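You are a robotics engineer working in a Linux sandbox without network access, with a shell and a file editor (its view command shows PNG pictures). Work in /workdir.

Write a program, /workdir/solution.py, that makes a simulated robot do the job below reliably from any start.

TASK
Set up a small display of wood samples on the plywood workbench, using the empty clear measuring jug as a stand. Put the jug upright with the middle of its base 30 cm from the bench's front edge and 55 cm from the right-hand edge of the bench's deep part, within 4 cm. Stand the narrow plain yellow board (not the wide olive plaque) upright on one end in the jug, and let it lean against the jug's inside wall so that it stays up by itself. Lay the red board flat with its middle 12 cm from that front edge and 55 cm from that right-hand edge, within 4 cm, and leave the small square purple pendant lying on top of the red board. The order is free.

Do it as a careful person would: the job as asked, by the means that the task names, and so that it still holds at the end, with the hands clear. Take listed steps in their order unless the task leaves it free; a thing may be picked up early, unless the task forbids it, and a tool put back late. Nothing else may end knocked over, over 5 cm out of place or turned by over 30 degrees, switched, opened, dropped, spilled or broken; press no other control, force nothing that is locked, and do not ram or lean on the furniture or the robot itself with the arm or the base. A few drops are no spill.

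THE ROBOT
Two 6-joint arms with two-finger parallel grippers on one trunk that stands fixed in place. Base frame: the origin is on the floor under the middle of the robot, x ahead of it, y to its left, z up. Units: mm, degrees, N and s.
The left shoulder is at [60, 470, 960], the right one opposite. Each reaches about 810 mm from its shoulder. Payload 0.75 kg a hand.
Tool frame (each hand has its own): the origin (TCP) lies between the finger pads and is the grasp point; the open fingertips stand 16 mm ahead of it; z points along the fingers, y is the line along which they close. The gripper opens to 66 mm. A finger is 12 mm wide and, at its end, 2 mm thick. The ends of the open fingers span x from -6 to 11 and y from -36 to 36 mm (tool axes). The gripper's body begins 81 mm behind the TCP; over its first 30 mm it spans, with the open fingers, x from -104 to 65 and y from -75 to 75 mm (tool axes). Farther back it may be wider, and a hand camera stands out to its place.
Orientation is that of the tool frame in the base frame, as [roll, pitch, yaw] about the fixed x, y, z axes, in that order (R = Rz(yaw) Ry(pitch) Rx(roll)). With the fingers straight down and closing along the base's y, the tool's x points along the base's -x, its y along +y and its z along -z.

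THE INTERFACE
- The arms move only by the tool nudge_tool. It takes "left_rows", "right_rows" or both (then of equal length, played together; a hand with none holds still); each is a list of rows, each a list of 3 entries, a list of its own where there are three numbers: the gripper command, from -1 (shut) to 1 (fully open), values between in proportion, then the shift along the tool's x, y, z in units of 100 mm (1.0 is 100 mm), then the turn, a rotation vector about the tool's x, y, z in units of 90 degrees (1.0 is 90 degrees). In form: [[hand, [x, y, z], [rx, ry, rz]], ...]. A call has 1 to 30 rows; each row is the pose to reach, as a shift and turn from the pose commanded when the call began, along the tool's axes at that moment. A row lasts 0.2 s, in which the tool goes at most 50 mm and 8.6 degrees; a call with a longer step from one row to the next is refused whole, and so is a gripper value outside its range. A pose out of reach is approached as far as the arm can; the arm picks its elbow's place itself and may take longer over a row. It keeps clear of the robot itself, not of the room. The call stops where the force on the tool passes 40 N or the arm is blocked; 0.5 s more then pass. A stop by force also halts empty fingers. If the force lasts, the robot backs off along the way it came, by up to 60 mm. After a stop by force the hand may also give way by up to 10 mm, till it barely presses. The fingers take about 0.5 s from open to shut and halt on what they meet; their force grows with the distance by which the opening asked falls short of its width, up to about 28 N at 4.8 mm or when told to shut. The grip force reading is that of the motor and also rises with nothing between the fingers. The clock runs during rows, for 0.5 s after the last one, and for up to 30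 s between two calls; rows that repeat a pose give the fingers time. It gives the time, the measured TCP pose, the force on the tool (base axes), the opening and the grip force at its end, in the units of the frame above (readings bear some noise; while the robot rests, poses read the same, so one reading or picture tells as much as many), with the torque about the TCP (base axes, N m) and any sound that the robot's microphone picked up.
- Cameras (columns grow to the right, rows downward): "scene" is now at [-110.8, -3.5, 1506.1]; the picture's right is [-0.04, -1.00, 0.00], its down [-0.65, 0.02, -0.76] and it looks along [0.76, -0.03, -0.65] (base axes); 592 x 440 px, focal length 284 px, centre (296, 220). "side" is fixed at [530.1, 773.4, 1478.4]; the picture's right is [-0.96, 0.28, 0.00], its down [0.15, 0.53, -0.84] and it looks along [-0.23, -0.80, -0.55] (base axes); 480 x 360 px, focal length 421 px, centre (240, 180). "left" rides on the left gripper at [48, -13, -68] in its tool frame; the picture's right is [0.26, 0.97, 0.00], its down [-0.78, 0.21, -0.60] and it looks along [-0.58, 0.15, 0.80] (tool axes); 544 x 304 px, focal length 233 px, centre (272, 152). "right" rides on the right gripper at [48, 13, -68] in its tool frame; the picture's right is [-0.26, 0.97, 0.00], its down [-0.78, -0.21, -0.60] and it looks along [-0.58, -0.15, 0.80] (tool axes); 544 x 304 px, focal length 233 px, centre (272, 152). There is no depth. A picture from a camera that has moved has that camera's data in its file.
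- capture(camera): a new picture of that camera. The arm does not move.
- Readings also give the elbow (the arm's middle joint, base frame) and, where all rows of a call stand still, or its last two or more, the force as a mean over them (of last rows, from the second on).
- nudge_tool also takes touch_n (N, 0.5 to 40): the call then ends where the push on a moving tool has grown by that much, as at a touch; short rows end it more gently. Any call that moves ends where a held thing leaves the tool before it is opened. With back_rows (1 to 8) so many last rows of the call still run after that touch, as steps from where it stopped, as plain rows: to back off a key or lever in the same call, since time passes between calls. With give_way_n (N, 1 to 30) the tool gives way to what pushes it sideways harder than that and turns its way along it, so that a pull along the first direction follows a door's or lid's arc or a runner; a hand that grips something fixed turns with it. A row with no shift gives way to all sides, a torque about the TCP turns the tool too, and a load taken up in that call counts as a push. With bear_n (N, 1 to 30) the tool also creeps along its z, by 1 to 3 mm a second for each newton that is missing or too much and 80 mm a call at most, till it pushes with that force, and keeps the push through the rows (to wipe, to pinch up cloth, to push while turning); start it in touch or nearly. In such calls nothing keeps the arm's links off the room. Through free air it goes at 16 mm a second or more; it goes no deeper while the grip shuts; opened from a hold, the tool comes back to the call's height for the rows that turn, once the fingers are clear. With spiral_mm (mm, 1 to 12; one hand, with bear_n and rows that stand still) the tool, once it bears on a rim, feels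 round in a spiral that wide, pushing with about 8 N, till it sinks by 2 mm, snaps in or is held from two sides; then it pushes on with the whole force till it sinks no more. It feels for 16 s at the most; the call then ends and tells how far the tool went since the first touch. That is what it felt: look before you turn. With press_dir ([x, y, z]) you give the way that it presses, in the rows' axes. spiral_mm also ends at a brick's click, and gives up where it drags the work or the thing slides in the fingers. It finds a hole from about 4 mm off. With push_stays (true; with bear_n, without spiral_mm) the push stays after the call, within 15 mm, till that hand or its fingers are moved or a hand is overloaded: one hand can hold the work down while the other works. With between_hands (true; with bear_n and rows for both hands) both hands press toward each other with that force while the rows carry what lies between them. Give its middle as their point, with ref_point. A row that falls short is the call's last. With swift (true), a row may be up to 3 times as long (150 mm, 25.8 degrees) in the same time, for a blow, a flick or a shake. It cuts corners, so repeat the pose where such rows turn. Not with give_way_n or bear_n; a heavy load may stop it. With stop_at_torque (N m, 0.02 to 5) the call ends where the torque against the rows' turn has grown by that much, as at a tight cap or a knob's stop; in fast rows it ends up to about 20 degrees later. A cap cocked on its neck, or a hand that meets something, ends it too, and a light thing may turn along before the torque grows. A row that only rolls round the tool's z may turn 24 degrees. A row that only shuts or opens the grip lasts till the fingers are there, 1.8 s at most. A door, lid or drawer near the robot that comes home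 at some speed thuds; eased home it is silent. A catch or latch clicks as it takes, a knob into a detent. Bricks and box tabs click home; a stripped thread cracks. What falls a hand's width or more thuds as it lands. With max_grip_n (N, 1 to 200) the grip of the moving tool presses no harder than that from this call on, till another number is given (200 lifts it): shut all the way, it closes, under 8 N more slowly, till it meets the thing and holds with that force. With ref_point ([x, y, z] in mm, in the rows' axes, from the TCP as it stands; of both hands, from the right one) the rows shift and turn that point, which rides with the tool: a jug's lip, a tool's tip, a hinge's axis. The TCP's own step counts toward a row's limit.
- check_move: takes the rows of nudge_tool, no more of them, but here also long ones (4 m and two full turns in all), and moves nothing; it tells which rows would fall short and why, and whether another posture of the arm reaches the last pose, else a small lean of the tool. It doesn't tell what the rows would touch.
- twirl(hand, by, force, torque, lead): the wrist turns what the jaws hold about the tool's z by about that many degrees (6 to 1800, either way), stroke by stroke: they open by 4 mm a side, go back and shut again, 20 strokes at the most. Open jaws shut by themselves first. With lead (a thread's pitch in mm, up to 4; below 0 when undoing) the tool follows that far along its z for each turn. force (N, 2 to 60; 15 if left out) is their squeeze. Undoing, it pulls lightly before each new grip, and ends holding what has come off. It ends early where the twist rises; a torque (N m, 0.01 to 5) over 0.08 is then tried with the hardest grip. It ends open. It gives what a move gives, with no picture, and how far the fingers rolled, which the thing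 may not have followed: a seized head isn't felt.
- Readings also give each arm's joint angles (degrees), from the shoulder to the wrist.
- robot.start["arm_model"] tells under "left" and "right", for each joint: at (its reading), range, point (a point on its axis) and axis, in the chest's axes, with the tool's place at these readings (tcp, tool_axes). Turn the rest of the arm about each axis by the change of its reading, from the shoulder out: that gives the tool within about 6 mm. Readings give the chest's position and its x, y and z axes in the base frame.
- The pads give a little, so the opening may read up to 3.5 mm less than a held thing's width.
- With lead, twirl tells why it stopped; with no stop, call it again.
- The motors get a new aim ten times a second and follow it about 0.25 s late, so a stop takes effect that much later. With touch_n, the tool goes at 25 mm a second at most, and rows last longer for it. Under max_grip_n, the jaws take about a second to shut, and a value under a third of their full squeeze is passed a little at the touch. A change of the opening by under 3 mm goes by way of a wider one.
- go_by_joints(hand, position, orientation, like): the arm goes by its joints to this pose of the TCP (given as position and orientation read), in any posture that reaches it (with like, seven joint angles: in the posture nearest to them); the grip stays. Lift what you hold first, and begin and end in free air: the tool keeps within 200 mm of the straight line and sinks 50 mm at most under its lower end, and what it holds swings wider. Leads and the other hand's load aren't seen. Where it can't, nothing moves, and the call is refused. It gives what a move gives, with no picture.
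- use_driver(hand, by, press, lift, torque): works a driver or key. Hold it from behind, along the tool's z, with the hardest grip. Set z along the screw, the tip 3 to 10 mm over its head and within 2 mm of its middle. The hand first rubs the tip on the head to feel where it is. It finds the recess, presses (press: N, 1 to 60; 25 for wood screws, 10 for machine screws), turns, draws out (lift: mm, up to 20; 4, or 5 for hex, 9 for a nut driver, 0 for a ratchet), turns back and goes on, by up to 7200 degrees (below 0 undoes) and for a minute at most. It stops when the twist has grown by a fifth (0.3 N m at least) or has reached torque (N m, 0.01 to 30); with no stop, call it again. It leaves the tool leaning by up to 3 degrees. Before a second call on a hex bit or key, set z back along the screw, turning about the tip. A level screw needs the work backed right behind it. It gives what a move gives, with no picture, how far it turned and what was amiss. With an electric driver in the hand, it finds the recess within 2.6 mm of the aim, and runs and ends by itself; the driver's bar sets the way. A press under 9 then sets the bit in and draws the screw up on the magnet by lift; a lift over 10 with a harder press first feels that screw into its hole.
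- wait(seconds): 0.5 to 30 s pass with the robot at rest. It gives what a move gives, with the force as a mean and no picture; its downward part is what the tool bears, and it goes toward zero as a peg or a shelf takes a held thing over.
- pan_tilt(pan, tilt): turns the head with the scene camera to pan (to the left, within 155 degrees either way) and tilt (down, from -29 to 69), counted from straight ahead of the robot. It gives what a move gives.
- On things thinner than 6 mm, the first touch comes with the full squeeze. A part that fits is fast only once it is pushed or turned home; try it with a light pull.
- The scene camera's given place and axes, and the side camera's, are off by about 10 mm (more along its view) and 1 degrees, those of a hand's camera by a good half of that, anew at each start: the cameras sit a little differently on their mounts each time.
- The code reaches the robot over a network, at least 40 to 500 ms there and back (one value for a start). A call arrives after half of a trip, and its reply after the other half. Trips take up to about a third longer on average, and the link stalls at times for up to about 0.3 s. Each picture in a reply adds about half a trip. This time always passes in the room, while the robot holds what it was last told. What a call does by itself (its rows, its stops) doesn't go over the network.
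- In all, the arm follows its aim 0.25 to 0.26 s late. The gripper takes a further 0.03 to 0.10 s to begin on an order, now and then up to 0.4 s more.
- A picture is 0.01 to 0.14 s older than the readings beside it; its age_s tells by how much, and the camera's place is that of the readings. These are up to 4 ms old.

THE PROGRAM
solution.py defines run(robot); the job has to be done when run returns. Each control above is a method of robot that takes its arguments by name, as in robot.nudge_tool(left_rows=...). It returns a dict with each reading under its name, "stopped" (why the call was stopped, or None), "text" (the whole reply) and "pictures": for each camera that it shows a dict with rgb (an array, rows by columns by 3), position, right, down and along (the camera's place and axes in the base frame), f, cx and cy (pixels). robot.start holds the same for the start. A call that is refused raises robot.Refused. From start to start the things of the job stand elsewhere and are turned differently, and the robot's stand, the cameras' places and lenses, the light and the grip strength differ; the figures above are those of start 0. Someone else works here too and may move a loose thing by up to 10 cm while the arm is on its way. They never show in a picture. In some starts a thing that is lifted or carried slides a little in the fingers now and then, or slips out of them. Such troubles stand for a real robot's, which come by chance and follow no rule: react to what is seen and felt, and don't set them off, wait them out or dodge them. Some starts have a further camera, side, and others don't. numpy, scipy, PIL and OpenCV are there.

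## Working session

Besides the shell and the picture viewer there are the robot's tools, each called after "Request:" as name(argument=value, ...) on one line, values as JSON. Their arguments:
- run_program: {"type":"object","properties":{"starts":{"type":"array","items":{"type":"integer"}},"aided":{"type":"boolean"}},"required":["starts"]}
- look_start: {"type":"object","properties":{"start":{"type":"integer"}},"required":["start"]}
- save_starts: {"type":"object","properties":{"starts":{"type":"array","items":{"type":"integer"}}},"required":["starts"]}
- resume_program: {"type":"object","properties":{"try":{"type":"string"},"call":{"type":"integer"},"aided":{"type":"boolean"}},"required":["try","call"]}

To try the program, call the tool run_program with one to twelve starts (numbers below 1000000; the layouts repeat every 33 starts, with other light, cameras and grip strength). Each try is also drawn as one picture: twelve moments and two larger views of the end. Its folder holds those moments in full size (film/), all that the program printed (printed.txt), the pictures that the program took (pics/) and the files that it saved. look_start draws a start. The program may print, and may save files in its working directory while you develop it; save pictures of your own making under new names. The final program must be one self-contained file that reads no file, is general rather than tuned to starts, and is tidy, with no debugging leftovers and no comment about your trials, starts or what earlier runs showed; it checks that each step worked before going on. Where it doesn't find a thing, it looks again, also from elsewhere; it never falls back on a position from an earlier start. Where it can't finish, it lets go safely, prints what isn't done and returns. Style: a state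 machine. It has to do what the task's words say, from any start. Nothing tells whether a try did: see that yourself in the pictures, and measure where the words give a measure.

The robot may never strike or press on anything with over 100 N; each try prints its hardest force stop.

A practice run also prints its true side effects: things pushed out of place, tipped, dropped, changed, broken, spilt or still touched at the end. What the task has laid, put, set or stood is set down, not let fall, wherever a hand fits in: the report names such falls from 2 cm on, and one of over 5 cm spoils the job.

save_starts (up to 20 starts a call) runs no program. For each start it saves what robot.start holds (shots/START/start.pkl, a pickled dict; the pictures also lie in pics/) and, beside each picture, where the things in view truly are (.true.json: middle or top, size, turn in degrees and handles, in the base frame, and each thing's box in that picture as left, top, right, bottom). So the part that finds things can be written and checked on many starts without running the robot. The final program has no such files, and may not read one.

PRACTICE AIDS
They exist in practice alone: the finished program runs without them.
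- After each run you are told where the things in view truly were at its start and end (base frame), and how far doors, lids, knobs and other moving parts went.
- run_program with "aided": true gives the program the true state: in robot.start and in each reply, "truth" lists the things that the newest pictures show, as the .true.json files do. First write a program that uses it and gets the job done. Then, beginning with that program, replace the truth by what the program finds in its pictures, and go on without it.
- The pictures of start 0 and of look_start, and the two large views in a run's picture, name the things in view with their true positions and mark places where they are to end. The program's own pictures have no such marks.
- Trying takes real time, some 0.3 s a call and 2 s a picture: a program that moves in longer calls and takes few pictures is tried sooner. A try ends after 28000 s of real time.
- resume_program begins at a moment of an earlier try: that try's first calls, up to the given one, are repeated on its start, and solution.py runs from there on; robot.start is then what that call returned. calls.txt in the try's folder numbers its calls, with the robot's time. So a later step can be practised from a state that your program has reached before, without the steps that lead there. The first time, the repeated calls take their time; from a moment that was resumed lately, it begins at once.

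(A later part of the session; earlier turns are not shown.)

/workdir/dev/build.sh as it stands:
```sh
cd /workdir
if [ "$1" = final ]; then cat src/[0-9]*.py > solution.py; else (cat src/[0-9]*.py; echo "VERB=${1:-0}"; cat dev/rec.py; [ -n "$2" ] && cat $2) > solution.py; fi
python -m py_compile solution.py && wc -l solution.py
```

```bash
cd /workdir; cat src/70_planner.py src/75_display.py
```

```text
# ---------------------------------------------------------------- planning

Goal = namedtuple("Goal", "pose drop cost onto", defaults=[None])       # drop: the straight way down into the pose, mm
Plan = namedtuple("Plan", "arm grasp goal")
LIFT, BACK_OFF = 25.0, 60.0                             # mm that a thing is lifted, and that the open hand keeps off


def backed_off(tool):
    """Where the open hand is before it grips at this pose, and after it has let go."""
    return tool.shifted(BACK_OFF * unit(0.6 * UP - tool.R[:, 2]))


@contextmanager
def supposing(thing, pose):
    """Think of a thing as being elsewhere for a while."""
    actual, thing.pose = thing.pose, pose
    try:
        yield
    finally:
        thing.pose = actual


class Planner:
    """Chooses arm, grip and way so that all is within reach and nothing else is touched."""

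    def __init__(self, arms, bench, things):
        self.arms, self.bench, self.things = arms, bench, things
        self.failures = []                      # (thing, plan) for each move that went wrong

    @staticmethod
    def posture(arm, tool):
        """Joint readings for a pose of the tool, away from the limits and from a straight wrist, or None."""
        q = arm.links.readings_for(tool)
        return q if arm.links.margin(q) > 3 and q[4] > 14 and abs(q[3]) < 140 else None

    def strain(self, arm, *tools):
        """How awkward the worst of these poses is; infinite if one is out of reach."""
        worst = 0.0
        for tool in tools:
            q = self.posture(arm, tool)
            if q is None:
                return math.inf
            worst = max(worst, (max(0, 20 - arm.links.margin(q)) / 11) ** 2 + (max(0, 54 - arm.links.bend(q)) / 12) ** 2
                        + (max(0, 35 - q[4]) / 14) ** 2 + (q[3] / 130) ** 2)
        return worst

    def line(self, arm, start, end):
        """Joint readings along the straight way between two poses, or None."""
        count = 1 + int(max(np.array(start.gap(end)) / (12, 6)))
        path = [self.posture(arm, start.toward(end, k / count)) for k in range(count + 1)]
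        if any(q is None for q in path) or np.abs(np.diff(path, axis=0)).max() > 25:
            return None
        return path

    def clearance(self, points, but=()):
        """The least distance of these points from the things."""
        return min([thing.distance(points).min() for thing in self.things if thing.pose and thing not in but] + [200.0])

    def crowding(self, tool, opening, thing, pose, drop=0.0):
        """How tight it is for the hand around the thing at this pose, and on the way; infinite if it would touch."""
        fingers, body = hand_points(opening)
        if tool(body)[:, 2].min() < self.bench.z + 18:
            return math.inf
        stops = [tool, tool.toward(backed_off(tool), 0.4), backed_off(tool), tool.raised(drop / 4), tool.raised(drop)]
        base = pose(thing.skin)[:, 2].min()
        beneath = [other for other in self.things if other.pose and other.pose(other.skin)[:, 2].max() < base + 3]
        room = min(self.clearance(np.vstack([stop(fingers) for stop in stops]), [thing] + beneath),
                   self.clearance(np.vstack([stop(body) for stop in stops]), [thing]) - 6,
                   thing.distance((thing.pose @ pose.inv() @ tool)(body)).min())
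        return math.inf if room < 0.5 else (max(0, 18 - room) / 7) ** 2 + 3 * max(0, 4 - room) ** 2

    def pick_cost(self, arm, thing, pose, grasp):
        tool = pose @ grasp.hold
        repeats = sum(failed is thing and plan.arm is arm and max(plan.grasp.hold.gap(grasp.hold)) < 8
                      for failed, plan in self.failures)
        cost = grasp.cost + repeats ** 2 + self.strain(arm, tool, tool.raised(LIFT), backed_off(tool))
        return cost if cost == math.inf else cost + self.crowding(tool, grasp.opening, thing, pose, LIFT)

    def passable(self, arm, thing, hold, opening, start, goal):
        """Whether there is a way from the posture start to the goal, down into it, and then to rest."""
        tool = goal.pose @ hold
        above = tool.raised(goal.drop)
        if not (self.line(arm, above, tool) and self.route(arm, start, self.posture(arm, above), opening, thing, hold)):
            return False
        with supposing(thing, goal.pose):
            return bool(self.route(arm, self.posture(arm, backed_off(tool)), HOME))

    def best_goal(self, arm, thing, hold, opening, goals, start=None, bound=math.inf):
        """The cheapest goal for this hold, and its cost; given the posture to start from, the way counts too."""
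        options = []
        for goal in goals:
            tool = goal.pose @ hold
            cost = goal.cost + self.strain(arm, tool, tool.raised(goal.drop), backed_off(tool))
            if cost < bound:
                turn = 0 if start is None else np.abs(self.posture(arm, tool) - start)[3:].sum()
                options.append((cost + (turn / 300) ** 2, goal))
        best, dead_ends = None, 0
        for cost, goal in sorted(options, key=lambda option: option[0]):
            if cost < bound and dead_ends < 5:
                cost += self.crowding(goal.pose @ hold, opening, thing, goal.pose, goal.drop)
                if cost < bound:
                    if start is None or self.passable(arm, thing, hold, opening, start, goal):
                        best, bound = goal, cost
                    else:
                        dead_ends += 1
        return best, bound

    def transfer(self, thing, grasps, goals):
        """The cheapest plan that takes the thing to one of the goals, or None, and its cost."""
        pose, best, bound = thing.pose, None, math.inf
        picks = [(self.pick_cost(arm, thing, pose, grasp), arm, grasp) for arm in self.arms for grasp in grasps]
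        for cost, arm, grasp in sorted(picks, key=lambda pick: pick[0]):
            if cost < bound:
                tool = pose @ grasp.hold
                goal, more = self.best_goal(arm, thing, grasp.hold, grasp.opening, goals,
                                            self.posture(arm, tool.raised(LIFT)), bound - cost)
                if goal and self.route(arm, HOME, self.posture(arm, backed_off(tool))):
                    best, bound = Plan(arm, grasp, goal), cost + more
        return best, bound

    def relay(self, thing, grasps, goals, spots):
        """A plan that takes the thing to one of the spots from which it can reach a goal, and the cost of both legs."""
        onward = [(self.best_goal(arm, thing, grasp.hold, grasp.opening, goals)[1] + grasp.cost, arm, grasp)
                  for arm in self.arms for grasp in grasps]
        onward = sorted((leg for leg in onward if leg[0] < math.inf), key=lambda leg: leg[0])[:5]
        halts = [spot._replace(cost=spot.cost + cost + self.pick_cost(arm, thing, spot.pose, grasp._replace(cost=0)))
                 for spot in spots for cost, arm, grasp in onward]
        return self.transfer(thing, thing.grasps(rolls=ROLLS), sorted(halts, key=lambda halt: halt.cost)[:250])

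    def hemmed_in(self, thing, goal, others):
        """Those of the others that could hardly be taken any more, once the thing is at the goal."""
        def effort(other):
            return min(self.pick_cost(arm, other, other.pose, grasp) for arm in self.arms for grasp in other.grasps())

        others = [other for other in others if np.linalg.norm(other.pose.p - goal.pose.p) < 250]
        limits = [max(effort(other) + 4, 12) for other in others]
        with supposing(thing, goal.pose):
            return [other for other, limit in zip(others, limits) if effort(other) > limit]

    def lifted(self, arm, q, by):
        """The posture with the hand so much higher, drawn in if the arm is too short for that, or None."""
        tool = arm.links.true_pose(q)
        inward = unit((arm.links.shoulder - tool.p + 200 * tool.R[:, 2]) * [1, 1, 0])
        for drawn in range(0, 200, 10):
            higher = arm.links.readings_for(tool.raised(by).shifted(inward * drawn), q)
            if (arm.links.margin(higher) > 1 and arm.links.bend(higher) > min(STRETCHED + 6, arm.links.bend(q) - 1)
                    and higher[4] > 8 and np.abs(higher - q).max() < 100):
                return higher
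        return None

    def route(self, arm, start, end, opening=FULL_OPENING, load=None, hold=None):
        """A free way between two postures, or None; a load is kept as low as the other things allow."""
        points = np.vstack(hand_points(round(opening)) + ((hold.inv()(load.skin),) if load else ()))
        count = 3 + int(np.abs(end - start).max() / 4)
        direct = list(np.linspace(start, end, count))
        lows = np.array([arm.links.true_pose(q)(points)[:, 2].min() - self.bench.z for q in direct])
        ends = [arm.links.true_pose(q)(points) for q in (start, end)]
        rooms = [self.clearance(cloud, [load]) for cloud in ends]

        def free(q):
            cloud = arm.links.true_pose(q)(points)
            gone = [np.linalg.norm((cloud - there)[:, :2], axis=1).max() for there in ends]
            return self.clearance(cloud, [load]) > min(20, *(room - 2 + 0.2 * far for room, far in zip(rooms, gone)))

        for cruise in ((25, 45, 80, 150, 200) if load else (150, 70, 200)):
            rises = np.maximum(np.maximum(np.linspace(lows[0], lows[-1], count), cruise) - lows, 0)
            steps = ([(start, by) for by in np.arange(0, rises[0], 15)] + list(zip(direct, rises))
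                     + [(end, by) for by in np.arange(0, rises[-1], 15)[::-1]])
            path = [q if by < 1 else self.lifted(arm, q, by) for q, by in steps]
            if all(q is not None and free(q) for q in path) and np.abs(np.diff(path, axis=0)).max() < 40:
                return path
        return None

    def viewpoints(self, target, distance):
        """Arms and postures from which a hand's camera sees the target over the fingers, the easiest first."""
        options = []
        for arm, lean, spin in product(self.arms, (0, 20, 40, 55), (0, 45, -45, 90, -90)):
            R = rot_z(heading(target - arm.links.shoulder)) @ rot_y(-lean) @ rot_z(spin) @ FINGERS_DOWN
            camera = arm.eye.in_tool()
            tool = Pose(R, target - R @ (camera.pose.p + distance * unit(camera.rays(camera.centre - [0, 65]))))
            cost = self.strain(arm, tool) + (lean / 25) ** 2 + (spin / 100) ** 2
            cloud = tool(np.vstack(hand_points(FULL_OPENING)))
            if cost < math.inf and cloud[:, 2].min() > self.bench.z + 60 and self.clearance(cloud) > 35:
                options.append((cost, arm, self.posture(arm, tool)))
        return [option[1:] for option in sorted(options, key=lambda option: option[0])]

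# ---------------------------------------------------------------- the display that is asked for

class Display:
    """The four things, where they are to go, and whether they are there."""

    JUG_SPOT, RED_SPOT = (300.0, 550.0), (120.0, 550.0)         # from the front edge and from the right-hand edge
    TOLERANCE = 22.0                                            # leaves room for the error of measuring
    LEAN, SIDEWAYS = 13.0, 3.0                                  # of the yellow board when it is let go, degrees

    def __init__(self, bench):
        self.bench, self.jug = bench, Jug()
        self.yellow, self.red, self.pendant = make_slabs()
        self.things = [self.jug, self.yellow, self.red, self.pendant]
        self.stand = {self.yellow: self.jug, self.pendant: self.red}

    def off_spot(self, thing, spot):
        return np.linalg.norm((thing.pose.p - self.bench.spot(*spot))[:2])

    def on_stand(self, thing, pose):
        """Whether at this pose the yellow board stands on one end in the jug, or the pendant lies on the red board."""
        stand = self.stand.get(thing)
        if not (pose and stand and stand.pose):
            return False
        if thing is self.yellow:
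            foot = stand.pose.inv()(pose([-80 * np.sign(pose.R[2, 0]), 0, 0]))
            return abs(pose.R[2, 0]) > 0.85 and np.linalg.norm(foot[:2]) < 42 and foot[2] < 30
        return pose.p[2] > stand.pose.p[2] + 6 and stand.distance(pose.raised(-12).p) < -2

    def is_done(self, thing):
        if thing.pose is None:
            return False
        if thing is self.jug:
            return self.off_spot(thing, self.JUG_SPOT) < self.TOLERANCE
        if thing is self.red:
            return self.off_spot(thing, self.RED_SPOT) < self.TOLERANCE and abs(thing.pose.R[2, 2]) > 0.98
        if not self.on_stand(thing, thing.pose):
            return False
        if thing is self.yellow:                                # on its slanted end it stands only by leaning
            return True
        middle = self.red.pose.inv()(thing.pose.p)
        return abs(middle[0]) < 55 and abs(middle[1]) < 17

    def left_to_move(self, but):
        return [thing for thing in self.things if thing.pose and thing is not but and not self.is_done(thing)]

    def find(self, thing, views, near=None):
        """A thing's likeliest pose, on the bench or on its stand, and the likeness in the first view."""
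        pose, likeness = thing.find(views, self.bench, near=near)
        stand = self.stand.get(thing)
        if not (stand and stand.pose and (near is None or np.linalg.norm((near - stand.pose.p)[:2]) < 200)):
            return pose, likeness
        if thing is self.yellow:
            starts = sorted(self.ways_to_lean(), key=lambda start: -thing.likeness(views, start))
            others = [thing.fit(views, start, LOOSE) for start in starts[:6]]
        else:
            others = [thing.find(views, self.bench, stand.thickness, stand.pose.p)[0]]
        tries = [(thing.likeness(views, other) + 0.08, other) for other in others if self.on_stand(thing, other)]
        _, pose = max(tries + [(thing.likeness(views, pose), pose)], key=lambda entry: entry[0])
        return pose, thing.likeness(views[:1], pose)

    def flat_on(self, thing, place, turn):
        """The thing's pose at a place, with the face up that is the upper one now."""
        if thing is self.jug:
            return Pose(rot_z(turn), place)
        rests = thing.rests if abs(thing.pose.R[2, 0]) < 0.7 else thing.rests[:2]
        return thing.resting(rot_z(turn) @ max(rests, key=lambda rest: rest[2] @ thing.pose.R[2]), place)

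    def leaning(self, azimuth, face):
        """The yellow board on its narrow end in the jug, its top just short of the rim at this azimuth."""
        board, jug = self.yellow, self.jug
        R = rot_z(azimuth) @ rot_y(self.LEAN) @ rot_z(0 if face > 0 else 180) @ rot_y(90) @ rot_z(-self.SIDEWAYS)
        pose = board.resting(R, jug.pose.p + UP * jug.FLOOR)
        points, toward = pose(board.skin) - jug.pose.p, rot_z(azimuth)[:, 0]
        at_rim = points[np.abs(points[:, 2] - jug.HEIGHT + 3) < 4]
        ahead, aside = at_rim @ toward, at_rim @ np.cross(UP, toward)
        centring = -(aside.max() + aside.min()) / 2
        room = np.sqrt((jug.radius(jug.HEIGHT) - 7) ** 2 - (aside + centring) ** 2) - ahead
        return pose.shifted(room.min() * toward + centring * np.cross(UP, toward))

    def ways_to_lean(self):
        """Poses of the yellow board in the jug, with a face against the wall or an edge."""
        jug, on_edge = self.jug, rot_y(90) @ rot_z(-self.LEAN)
        return ([self.leaning(azimuth, face) for azimuth in range(0, 360, 30) for face in (1, -1)]
                + [self.yellow.resting(rot_z(turn) @ on_edge, jug.pose.p + rot_z(turn) @ [aside, 9, jug.FLOOR])
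                   for turn in range(0, 360, 20) for aside in (-13, 0, 13)])

    def goals(self, thing):
        bench = self.bench
        if thing is self.jug:                                   # its handle best points away from the robot
            return [Goal(Pose(rot_z(turn), bench.spot(*self.JUG_SPOT)), LIFT, (turn / 120) ** 2) for turn in range(-140, 141, 10)]
        if thing is self.yellow:
            return [Goal(self.leaning(azimuth, face), self.jug.HEIGHT + 15, 0.0, self.jug)
                    for azimuth in range(0, 360, 10) for face in (1, -1)]
        if thing is self.red:                                   # it best lies along the front edge
            return [Goal(self.flat_on(thing, bench.spot(*self.RED_SPOT), bench.turn + turn), LIFT, math.cos(math.radians(turn)) ** 2)
                    for turn in range(0, 360, 10)]
        top = self.red.pose.p + UP * self.red.thickness / 2
        return [Goal(self.flat_on(thing, top, turn), LIFT, 0.0, self.red) for turn in range(0, 360, 15)]

    def grasps(self, thing):
        """The grips with which a thing can be brought to its goal: the yellow board is taken at its wide end."""
        if thing is self.yellow:
            return thing.grasps(stations=(-60,))
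        return thing.grasps()

    def in_the_way(self, thing, goal):
        """The things that ride on this one or are too near to the goal, but for the stand that belongs there."""
        points = np.vstack([goal.pose(thing.skin), goal.pose.raised(8)(thing.skin)])
        others = [other for other in self.things if other.pose and other not in (thing, self.stand.get(thing))]
        return [other for other in others
                if (self.stand.get(other) is thing and self.on_stand(other, other.pose))
                or other.distance(points).min() < 12 or np.linalg.norm((other.pose.p - goal.pose.p)[:2]) < 40]

    def spots(self, thing, near):
        """Free places on the bench for a thing meanwhile, clear of the display's own places; best near by and in front."""
        found, kept = [], [self.bench.spot(*self.JUG_SPOT), self.bench.spot(*self.RED_SPOT)]
        others = [other for other in self.things if other.pose and other is not thing]
        for back, left, turn in product(range(70, 321, 60), range(100, 901, 70), range(0, 360, 30)):
            pose = self.flat_on(thing, self.bench.spot(back, left), turn)
            points = pose(thing.skin)
            if (self.bench.bears(points, 25).all() and all(other.distance(points).min() > 45 for other in others)
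                    and all(np.linalg.norm((points - place)[:, :2], axis=1).min() > 70 for place in kept)):
                found.append(Goal(pose, LIFT, (np.linalg.norm((pose.p - near)[:2]) / 250) ** 2 + (back / 180) ** 2))
        return found
```

```bash
cd /workdir; cat src/80_job.py; cat dev/rec.py
```

```text
# ---------------------------------------------------------------- the state machine

# Postures from which a hand's camera sees the middle of the bench; between them they turn every joint.
SURVEY = np.array([[20, -7, 100, 55, 65, 20], [20, 28, 50, 50, 95, 120], [55, 38, 30, -15, 60, 150],
                   [55, 32, 35, -30, 90, 100], [45, 2, 80, 0, 85, 0], [60, 37, 35, -55, 95, -95],
                   [35, -22, 115, -20, 35, -100], [30, 31, 35, 30, 90, -140]], float)
HEAD_AIMS = ((-3, 50), (-20, 54), (14, 44))
FAINT, SEEN, PLAIN = 0.35, 0.55, 0.8    # the likeness from which a thing may be there, is seen, and is seen beyond doubt
MOST_TRIES, MOST_SETBACKS = 14, 40      # for one thing, and in all


class Job:
    """Each state is a method that does one step, checks it, and returns the next state."""

    def __init__(self, robot):
        self.rig = Rig(robot)
        self.bench = self.display = self.planner = None
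        self.arm = self.thing = self.plan = self.goal = self.goals = None
        self.tries = Counter()                  # how often each thing was taken up
        self.misled = Counter()                 # how often it was not found where it had been seen
        self.measured = set()                   # the things that lie as a hand's camera last saw them
        self.in_sight = set()                   # those that the head ought to see where they are
        self.setbacks = 0
        self.retreats = self.corrections = 0    # with the thing that is in the hand

    def run(self):
        state = self.get_ready
        while state:
            try:
                state = state()
            except Setback as setback:
                print(f"{state.__name__}: {setback}")
                self.setbacks += 1
                state = self.recover if self.setbacks < MOST_SETBACKS + 10 else None
        self.report()

    def report(self):
        if self.display is None:
            print("Not done: nothing was moved, as the bench could not be measured.")
            return
        left = [thing.name for thing in self.display.things if not self.display.is_done(thing)]
        print("Not done: " + ", ".join(left) if left else "The display is set up.")

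    # ------------------------------------------------------------ states: getting to know the place

    def get_ready(self):
        for arm in self.rig.arms:
            arm.go_by_joints(HOME)
        if self.setbacks > 3:
            return None
        for aim in HEAD_AIMS:
            self.rig.turn_head(*aim)
            self.bench = Bench.find(self.rig.look(), BENCH_HEIGHT)
            if self.bench:
                return self.calibrate
        return None

    def calibrate(self):
        views = []
        for shift in ([0, 0, 0, 0, 0, 0], [-6, -2, 0, 8, 5, 10]):
            for arm in self.rig.arms:
                for q in SURVEY + shift:
                    arm.follow([q], BRISK)
                    views.append(arm.look())
                arm.follow([HOME], BRISK)
            views.append(self.rig.look())
            mounted = [arm.eye.fit_mount([view.rgb for view in views if view.eye is arm.eye]) for arm in self.rig.arms]
            if all(mounted) and Calibration(views, self.bench).run():
                break
        else:
            return None
        self.bench = Bench.find(views[-1], self.bench.z)
        if self.bench is None:
            raise Setback("the bench's edges are not clear")
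        for eye in {view.eye for view in views}:
            eye.wood = self.bench.colour([view for view in views if view.eye is eye])
        self.display = Display(self.bench)
        self.planner = Planner(self.rig.arms, self.bench, self.display.things)
        return self.take_stock

    def take_stock(self):
        """With both arms at rest, see where everything is and take up the first thing that is not surely in its place."""
        display = self.display
        self.keep_watch()
        for thing in display.things:
            if thing.pose is None and self.tries[thing] < MOST_TRIES and self.setbacks < MOST_SETBACKS:
                self.search(thing)
        for thing in display.things:
            stand = display.stand.get(thing)
            to_do = not (display.is_done(thing) and thing in self.measured)
            if to_do and self.tries[thing] < MOST_TRIES and self.setbacks < MOST_SETBACKS and (not stand or display.is_done(stand)):
                self.thing = thing
                self.tries[thing] += 1 if thing.pose else MOST_TRIES / 2
                return self.choose if thing.pose else self.take_stock
        return None

    # ------------------------------------------------------------ states: moving one thing

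    def choose(self):
        """Look at the thing from near by, and plan its move, or that of what is in its way."""
        display, planner, thing = self.display, self.planner, self.thing
        self.examine(thing)
        if display.is_done(thing):
            return self.withdraw
        blocked = [(display.in_the_way(thing, goal), goal) for goal in display.goals(thing)]
        self.goals = [goal for others, goal in blocked if not others]
        first = min((others for others, _ in blocked), key=len)
        if not first and thing is display.jug and self.tries[thing] < 4:
            first = planner.hemmed_in(thing, min(self.goals, key=lambda goal: goal.cost), display.left_to_move(thing))
        if first:
            thing = self.thing = first[-1]
            self.examine(thing)
            self.goals = display.spots(thing, thing.pose.p)
            plan, _ = planner.transfer(thing, thing.grasps(rolls=ROLLS), self.goals)
        else:
            grasps = display.grasps(thing)
            plan, cost = planner.transfer(thing, grasps, self.goals)
            if cost > 6:
                relay, relay_cost = planner.relay(thing, grasps, self.goals, display.spots(thing, thing.pose.p))
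                if relay_cost + 3 < cost:
                    plan, self.goals = relay, [relay.goal]
        if plan is None:
            raise Setback(f"there is no way to move the {thing.name}")
        self.use(plan.arm)
        self.plan = plan
        return self.approach

    def approach(self):
        """Bring the open hand to just over the thing, which is measured again on the way."""
        grasp = self.plan.grasp
        self.travel(backed_off(self.thing.pose @ grasp.hold))
        for _ in range(2):
            self.confirm(self.thing)
            self.arm.set_opening(grasp.opening)
            tool = self.thing.pose @ grasp.hold
            self.go_straight(tool.toward(backed_off(tool), 0.5), within=1.2)
        return self.grip

    def grip(self):
        arm, thing = self.arm, self.thing
        tool = thing.pose @ self.plan.grasp.hold
        self.go_straight(tool, within=1.5)
        if arm.pose.gap(tool)[0] > 5:
            raise Setback(f"the fingers did not get around the {thing.name}")
        self.measured.discard(thing)
        arm.set_opening(0.0)
        self.check_grip()
        arm.load, arm.hold = thing, thing.pose.inv() @ arm.pose
        self.retreats = self.corrections = 0
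        return self.lift

    def lift(self):
        """Lift the thing a little; if it has slid far down the fingers, it goes back to be gripped anew."""
        arm, thing, before = self.arm, self.thing, self.arm.hold
        self.go_straight(arm.pose.raised(LIFT))
        self.see_hold()
        if thing is not self.display.jug and (arm.hold(PAD) - before(PAD)) @ thing.pose.R[2] > 0.4 * thing.thickness:
            self.goals = [Goal(thing.pose, LIFT, 0.0)]
        self.keep_watch()
        return self.carry

    def carry(self):
        """Bring the thing over its goal, and once more if it has shifted in the hand or its stand has been moved."""
        arm, thing, before = self.arm, self.thing, self.arm.hold
        self.goal, _ = self.planner.best_goal(arm, thing, arm.hold, self.plan.grasp.opening, self.goals, arm.q)
        if self.goal is None:
            raise Setback(f"the {thing.name} cannot be set down as it is held")
        self.travel((self.goal.pose @ arm.hold).raised(self.goal.drop))
        self.see_hold()
        changed = self.keep_watch() or max(arm.hold.gap(before)) > 6
        self.corrections += 1
        return self.carry if changed and self.corrections < 4 else self.lower

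    def lower(self):
        """Down to just over the goal; on a long way down, the hold is looked at again."""
        arm = self.arm
        for height in np.linspace(self.goal.drop, LIFT, 1 + math.ceil((self.goal.drop - LIFT) / 60)):
            self.go_straight((self.goal.pose @ arm.hold).raised(height), within=1.5)
            if height < self.goal.drop:
                self.see_hold()
        self.go_straight((self.goal.pose @ arm.hold).raised(LIFT - 6))
        return self.touch_down

    def touch_down(self):
        """Sink by short steps till the thing is at its goal's height or something bears it."""
        arm, level = self.arm, (self.goal.pose @ self.arm.hold).p[2]
        free_aim, stalls = arm.aim, 0
        while arm.pose.p[2] > level + 0.5 and stalls < min(7, 0.6 * (arm.pose.p[2] - level)):
            step = np.clip(arm.pose.p[2] - level, 1.5, 3.0)
            stalls = stalls + 1 if arm.sink(step) < 0.3 * step else 0
            free_aim = free_aim if stalls else arm.aim
        if arm.pose.p[2] > level + LIFT and self.retreats < 2:
            raise Setback(f"the {self.thing.name} does not go down all the way")
        arm.send([free_aim])
        return self.release

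    def release(self):
        arm, thing, goal = self.arm, self.thing, self.goal.pose
        thing.pose = goal.shifted((arm.load_pose.p - goal.p) * [1, 1, 0])
        arm.load = None
        arm.set_opening(self.plan.grasp.opening)
        self.go_straight(backed_off(arm.pose))
        arm.set_opening(FULL_OPENING)
        self.in_sight.add(thing)
        return self.withdraw

    def withdraw(self):
        self.plan = None
        self.use(None)
        return self.take_stock

    def recover(self):
        """Free the hand: what it still holds is set down on a free spot or, failing that, right where it is."""
        arm, thing = self.arm, self.thing
        if self.planner is None:
            return self.get_ready
        if arm is None:
            return self.take_stock
        self.rig.call("wait", seconds=1.0)
        if arm.load and arm.opening >= min(self.plan.grasp.widths[0], 3) and self.retreats < 3:
            self.retreats += 1
            held = arm.load_pose
            if self.retreats == 1:
                self.goals, self.corrections = self.display.spots(thing, held.p), 0
                return self.carry
            self.goal = Goal(held.raised(self.bench.z - held(thing.skin)[:, 2].min()), LIFT, 0.0)
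            return self.touch_down
        if arm.load:
            lost = arm.load_pose
            thing.pose = self.display.flat_on(thing, np.r_[lost.p[:2], self.bench.z], heading(lost.R[:, 0]))
            arm.load = None
        if self.plan:
            self.planner.failures.append((thing, self.plan))
            opening, self.plan = self.plan.grasp.opening, None
            arm.set_opening(max(opening, min(arm.opening, FULL_OPENING)))
        higher = self.planner.lifted(arm, arm.q, 50) if arm.pose.p[2] < self.bench.z + 220 else None
        if higher is not None:
            arm.follow([higher], SLOW)
        arm.set_opening(FULL_OPENING)
        return self.withdraw

    # ------------------------------------------------------------ moving

    def use(self, arm):
        """Work with this arm from now on; the other one goes to rest."""
        if self.arm and self.arm is not arm:
            self.go_to(HOME)
            self.arm.go_by_joints(HOME)
        self.arm = arm

    def go_to(self, q):
        arm = self.arm
        path = self.planner.route(arm, arm.q, q, self.plan.grasp.opening if arm.load else arm.opening, arm.load, arm.hold)
        if path is None:
            raise Setback("there is no free way for the hand")
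        arm.follow(path, GENTLE if arm.load else BRISK)

    def travel(self, tool):
        q = self.planner.posture(self.arm, tool)
        if q is None:
            raise Setback("the place is out of reach")
        self.go_to(q)

    def go_straight(self, tool, within=None):
        arm = self.arm
        start = arm.pose
        count = 1 + int(start.gap(tool)[0] / 10)
        path = [arm.links.readings_for(start.toward(tool, (k + 1) / count), arm.q) for k in range(count)]
        if any(arm.links.margin(q) < -5 for q in path):
            raise Setback("the straight way is out of reach")
        arm.follow(path, SLOW)
        if within:
            arm.settle(path[-1], within)

    # ------------------------------------------------------------ looking

    def refit(self, thing, view):
        """The thing's pose in a view, about where it was, and the likeness."""
        standing = thing is self.display.yellow and self.display.on_stand(thing, thing.pose)
        pose = thing.fit([view], thing.pose, LOOSE if standing else LYING)
        return pose, thing.likeness([view], pose)

    def track(self, thing, view):
        """The same, or a likelier pose near by if that one is in doubt; what stands up looks less plain than what lies."""
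        pose, likeness = self.refit(thing, view)
        if likeness < (FAINT if thing is self.display.jug or abs(pose.R[2, 0]) > 0.7 else PLAIN):
            other, better = self.display.find(thing, [view], thing.pose.p)
            if better > max(SEEN, likeness + 0.12):
                return other, better
        return pose, likeness

    def keep_watch(self):
        """See with the head whether someone has moved a thing that is not in the hand or hidden by it, and tell which."""
        display, view, load = self.display, self.rig.look(), self.arm and self.arm.load
        moved = set()
        for thing in display.things:
            if thing.pose and thing is not load and view.shows(thing.pose(thing.skin)).mean() > 0.85:
                pose, likeness = self.track(thing, view)
                if likeness > SEEN and view.apart(pose.p, thing.pose.p) > 14:
                    thing.pose = pose
                    moved.add(thing)
                if likeness > FAINT:
                    self.in_sight.add(thing)
                elif thing in self.in_sight:
                    self.in_sight.remove(thing)
                    moved.add(thing)
        self.measured -= moved
        if load and moved:
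            stand = self.goals[0].onto
            if stand in moved:
                raise Setback(f"the {stand.name} is no longer where it was")
            self.goals = [goal for goal in self.goals if not display.in_the_way(load, goal)]
        return moved

    def search(self, thing):
        """Look for a thing all over the bench: with the head, unless that has misled before, then with the hands' cameras."""
        pose, likeness = self.display.find(thing, [self.rig.look()])
        if self.misled[thing] % 3 == 2:
            likeness = 0.0
        for left, back in product((600, 850, 350, 130), (130, 330)):
            if likeness < SEEN and self.look_from_near(self.bench.spot(back, left), 330):
                pose, likeness = self.display.find(thing, [self.arm.look()])
        self.use(None)
        if likeness >= SEEN:
            thing.pose = pose

    def look_from_near(self, place, distance, choice=0):
        options = self.planner.viewpoints(place, distance)
        if options:
            arm, q = options[choice % len(options)]
            self.use(arm)
            self.go_to(q)
        return bool(options)

    def examine(self, thing):
        """Measure a thing with a hand's camera: which way round and which side up it lies."""
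        for choice in (0, 3, 6):
            if self.look_from_near(thing.pose.p, 300 if thing is self.display.jug else 250, choice + self.setbacks % 3):
                views = [self.arm.look(), self.rig.look()]
                pose, likeness = self.display.find(thing, views, thing.pose.p)
                if likeness > SEEN:
                    thing.pose = pose
                    if views[0].shows(pose(thing.skin)).mean() > 0.55:
                        self.measured.add(thing)
                        return
        thing.pose = None
        self.misled[thing] += 1
        raise Setback(f"the {thing.name} is not where it was thought to be")

    def confirm(self, thing):
        """Measure the thing from where the hand is; it has to be where it was."""
        pose, likeness = self.refit(thing, self.arm.look())
        if likeness < SEEN or pose.gap(thing.pose)[0] > 15:
            self.measured.discard(thing)
            raise Setback(f"the {thing.name} is no longer where it was")
        thing.pose = pose

    def check_grip(self):
        low, high = self.plan.grasp.widths
        if not low <= self.arm.opening <= high:
            raise Setback(f"the {self.thing.name} is not in the fingers (they are {self.arm.opening:.0f} mm apart)")

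    def see_hold(self):
        """Check that the thing is still held, and measure how a piece of wood sits in the hand."""
        arm, thing = self.arm, self.thing
        self.check_grip()
        if thing is not self.display.jug:
            views = [arm.look()]
            pose = thing.fit(views, arm.load_pose, GRIPPED, pivot=arm.pose @ Pose(p=PAD))
            if thing.likeness(views, pose) > 0.5:
                arm.hold = pose.inv() @ arm.pose


def run(robot):
    Job(robot).run()

# ======== development recorder
import pickle as _pk, time as _tm, traceback as _tb
np.set_printoptions(precision=1,suppress=True,linewidth=220)
_LOG=[]; _ST={'job':None,'truth':{},'n':0,'lk':0}
def _ps(p):
    if p is None: return 'None'
    return f'{p.p.round().astype(int).tolist()} yaw {heading(p.R[:,0]):.0f}'+('' if p.R[2,2]>.999 else f' up {np.round(p.R[2],2).tolist()}')
def _wrap(cls,name,after=None,before=None):
    f=getattr(cls,name)
    def g(self,*a,**k):
        if before: before(self,*a,**k)
        r=f(self,*a,**k)
        if after: after(r,self,*a,**k)
        return r
    g.__name__=name; setattr(cls,name,g)
class _Rob:
    def __init__(s,r): s._r=r; s.start=r.start; s.Refused=r.Refused
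    def __getattr__(s,n):
        f=getattr(s._r,n)
        def g(**k):
            r=f(**k); _ST['n']+=1
            if r.get('truth'): _ST['truth'].update({t['name'].split()[0]:dict(t,n=_ST['n']) for t in r['truth']})
            if r.get('stopped'):
                a=_ST['job'].arm
                print('   STOP',_ST['n'],r['stopped'],a and r[a.name+'_joint angles'])
            if 'sound' in r.get('text','').lower() or 'thud' in r.get('text',''): print('   SOUND',_ST['n'],[l for l in r['text'].splitlines() if 'sound' in l.lower() or 'thud' in l])
            return r
        return g
def _state(name):
    def b(j):
        if VERB or name in('choose','recover'): print(f'[{_ST["n"]} t{j.rig.readings["time"]:.0f}] {name}',j.thing.name if j.thing and name in('choose','recover') else '')
    return b
for _n in ('choose','grip','lift','carry','lower','touch_down','release','recover','take_stock'): _wrap(Job,_n,before=_state(_n))
def _view(v,self,*a):
    j=_ST['job']; v.n=_ST['n']
    if j.display: _LOG.append(dict(n=v.n,view=v,truth=dict(_ST['truth']),poses={t.name:t.pose for t in j.display.things},hold=j.arm and j.arm.hold,load=j.arm and j.arm.load and j.arm.load.name,bench=j.bench))
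_wrap(Arm,'look',after=_view); _wrap(Rig,'look',after=_view)
_K={'jug':'measuring','yellow board':'yellow','red board':'red','pendant':'purple'}
def _tr(th):
    t=_ST['truth'].get(_K[th.name])
    if not t: return ''
    c=t["centre"]
    if th.name=='jug': c=(np.array(c)-rot_z(t['yaw'])@[14,0,62]).round().tolist()
    return f'TRUE{"" if _ST["n"]-t["n"]<2 else "(old)"} {c} yaw {t["yaw"]} tilt {t["tilt"]}'
def _lk(r,th,views,pose): _ST['lk']=r; th.lk=r
_wrap(Slab,'likeness',after=_lk); _wrap(Jug,'likeness',after=_lk)
def _tk(r,j,th,view):
    if VERB>1 or r[1]<.55 or r[0].gap(th.pose)[0]>13 or (VERB and view.eye.links): print('   track',th.name,view.n,'hand' if view.eye.links else 'head',f'{r[1]:.2f} shift {r[0].gap(th.pose)[0]:.0f} vis {view.shows(th.pose(th.skin)).mean():.2f}',_ps(r[0]),_tr(th))
_wrap(Job,'track',after=_tk)
def _fd(r,d,th,views,near=None): _ST['fd']=r[1]
_wrap(Display,'find',after=_fd)
_wrap(Job,'search',after=lambda r,j,th:(VERB or _ST['fd']<.75) and print('   search',th.name,f'{_ST["fd"]:.2f}',_ps(th.pose),_tr(th)))
_wrap(Job,'examine',after=lambda r,j,th:(VERB or _ST['fd']<.75) and print('   examine',_ST['n'],j.arm.name,f'{_ST["fd"]:.2f}',_ps(th.pose),_tr(th)))
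_oc=Job.confirm
def _cf(j,th):
    b=th.pose
    try: _oc(j,th)
    except Setback: print('   confirm FAIL',_ST['n'],f'{_ST["lk"]:.2f}',_ps(th.pose),_tr(th)); raise
    if VERB or _ST['lk']<.75: print('   confirm',_ST['n'],f'{_ST["lk"]:.2f} shift {b.gap(th.pose)[0]:.1f}',_ps(th.pose),_tr(th))
Job.confirm=_cf
_wrap(Job,'choose',after=lambda r,j:r.__name__=='approach' and print('   plan',j.thing.name,j.arm.name,'hold',j.plan.grasp.hold.p,j.plan.grasp.hold.R[:,2].round(2).tolist(),'goal',_ps(j.plan.goal.pose)))
_wrap(Job,'keep_watch',after=lambda r,j:r and print('   watch: moved',_ST['n'],[t.name for t in r]))
def _sh(r,j):
    d=j.plan.grasp.hold.inv()@j.arm.hold
    if VERB or max(j.plan.grasp.hold.gap(j.arm.hold))>7 or (_ST['lk']<.7 and j.thing.name!='jug'): print('   hold',_ST['n'],f'{_ST["lk"]:.2f} w {j.arm.opening}',d.p,to_rotvec(d.R),'est',_ps(j.arm.pose@j.arm.hold.inv()),_tr(j.thing))
_wrap(Job,'see_hold',after=_sh)
def _td(r,j):
    if VERB or np.linalg.norm(j.arm.pose.p-(j.goal.pose@j.arm.hold).p)>3.5: print('   down',_ST['n'],(j.arm.pose.p-(j.goal.pose@j.arm.hold).p),j.rig.readings[j.arm.name+'_force'])
_wrap(Job,'touch_down',after=_td)
def _gs(r,j,tool,*a,**k):
    if VERB>1: print('   straight',j.arm.pose.p-tool.p,to_rotvec(j.arm.pose.R@tool.R.T),j.rig.readings[j.arm.name+'_force'])
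_wrap(Job,'go_straight',after=_gs)
def run(robot):
    j=_ST['job']=Job(_Rob(robot))
    try: j.run()
    except Exception: print(_tb.format_exc())
    finally:
        print('END calls',_ST['n'],'t',j.rig.readings['time'],'setbacks',j.setbacks,'cpu',round(_tm.process_time()))
        if j.display:
            for th in j.display.things: print('   ',th.name,_ps(th.pose),_tr(th))
        P=lambda p:None if p is None else (p.R,p.p)
        out=[]
        for e in _LOG:
            v=e['view']; E=v.eye; c=v.camera()
            out.append(dict(n=e['n'],rgb=v.rgb,screens=[x.astype('f4') for x in v.screens],cam=P(c.pose),f=c.f,centre=c.centre,hand=E.links is not None,in_tool=P(E.in_tool().pose) if E.links else None,opening=v.opening,wood=E.wood,truth=e['truth'],poses={k:P(p) for k,p in e['poses'].items()},hold=P(e['hold']),load=e['load'],bench=(e['bench'].corner,e['bench'].turn,e['bench'].z)))
        _pk.dump(out,open('log.pkl','wb'))
```

```bash
cd /workdir; bash dev/build.sh 0
```

```text
1832 solution.py
```

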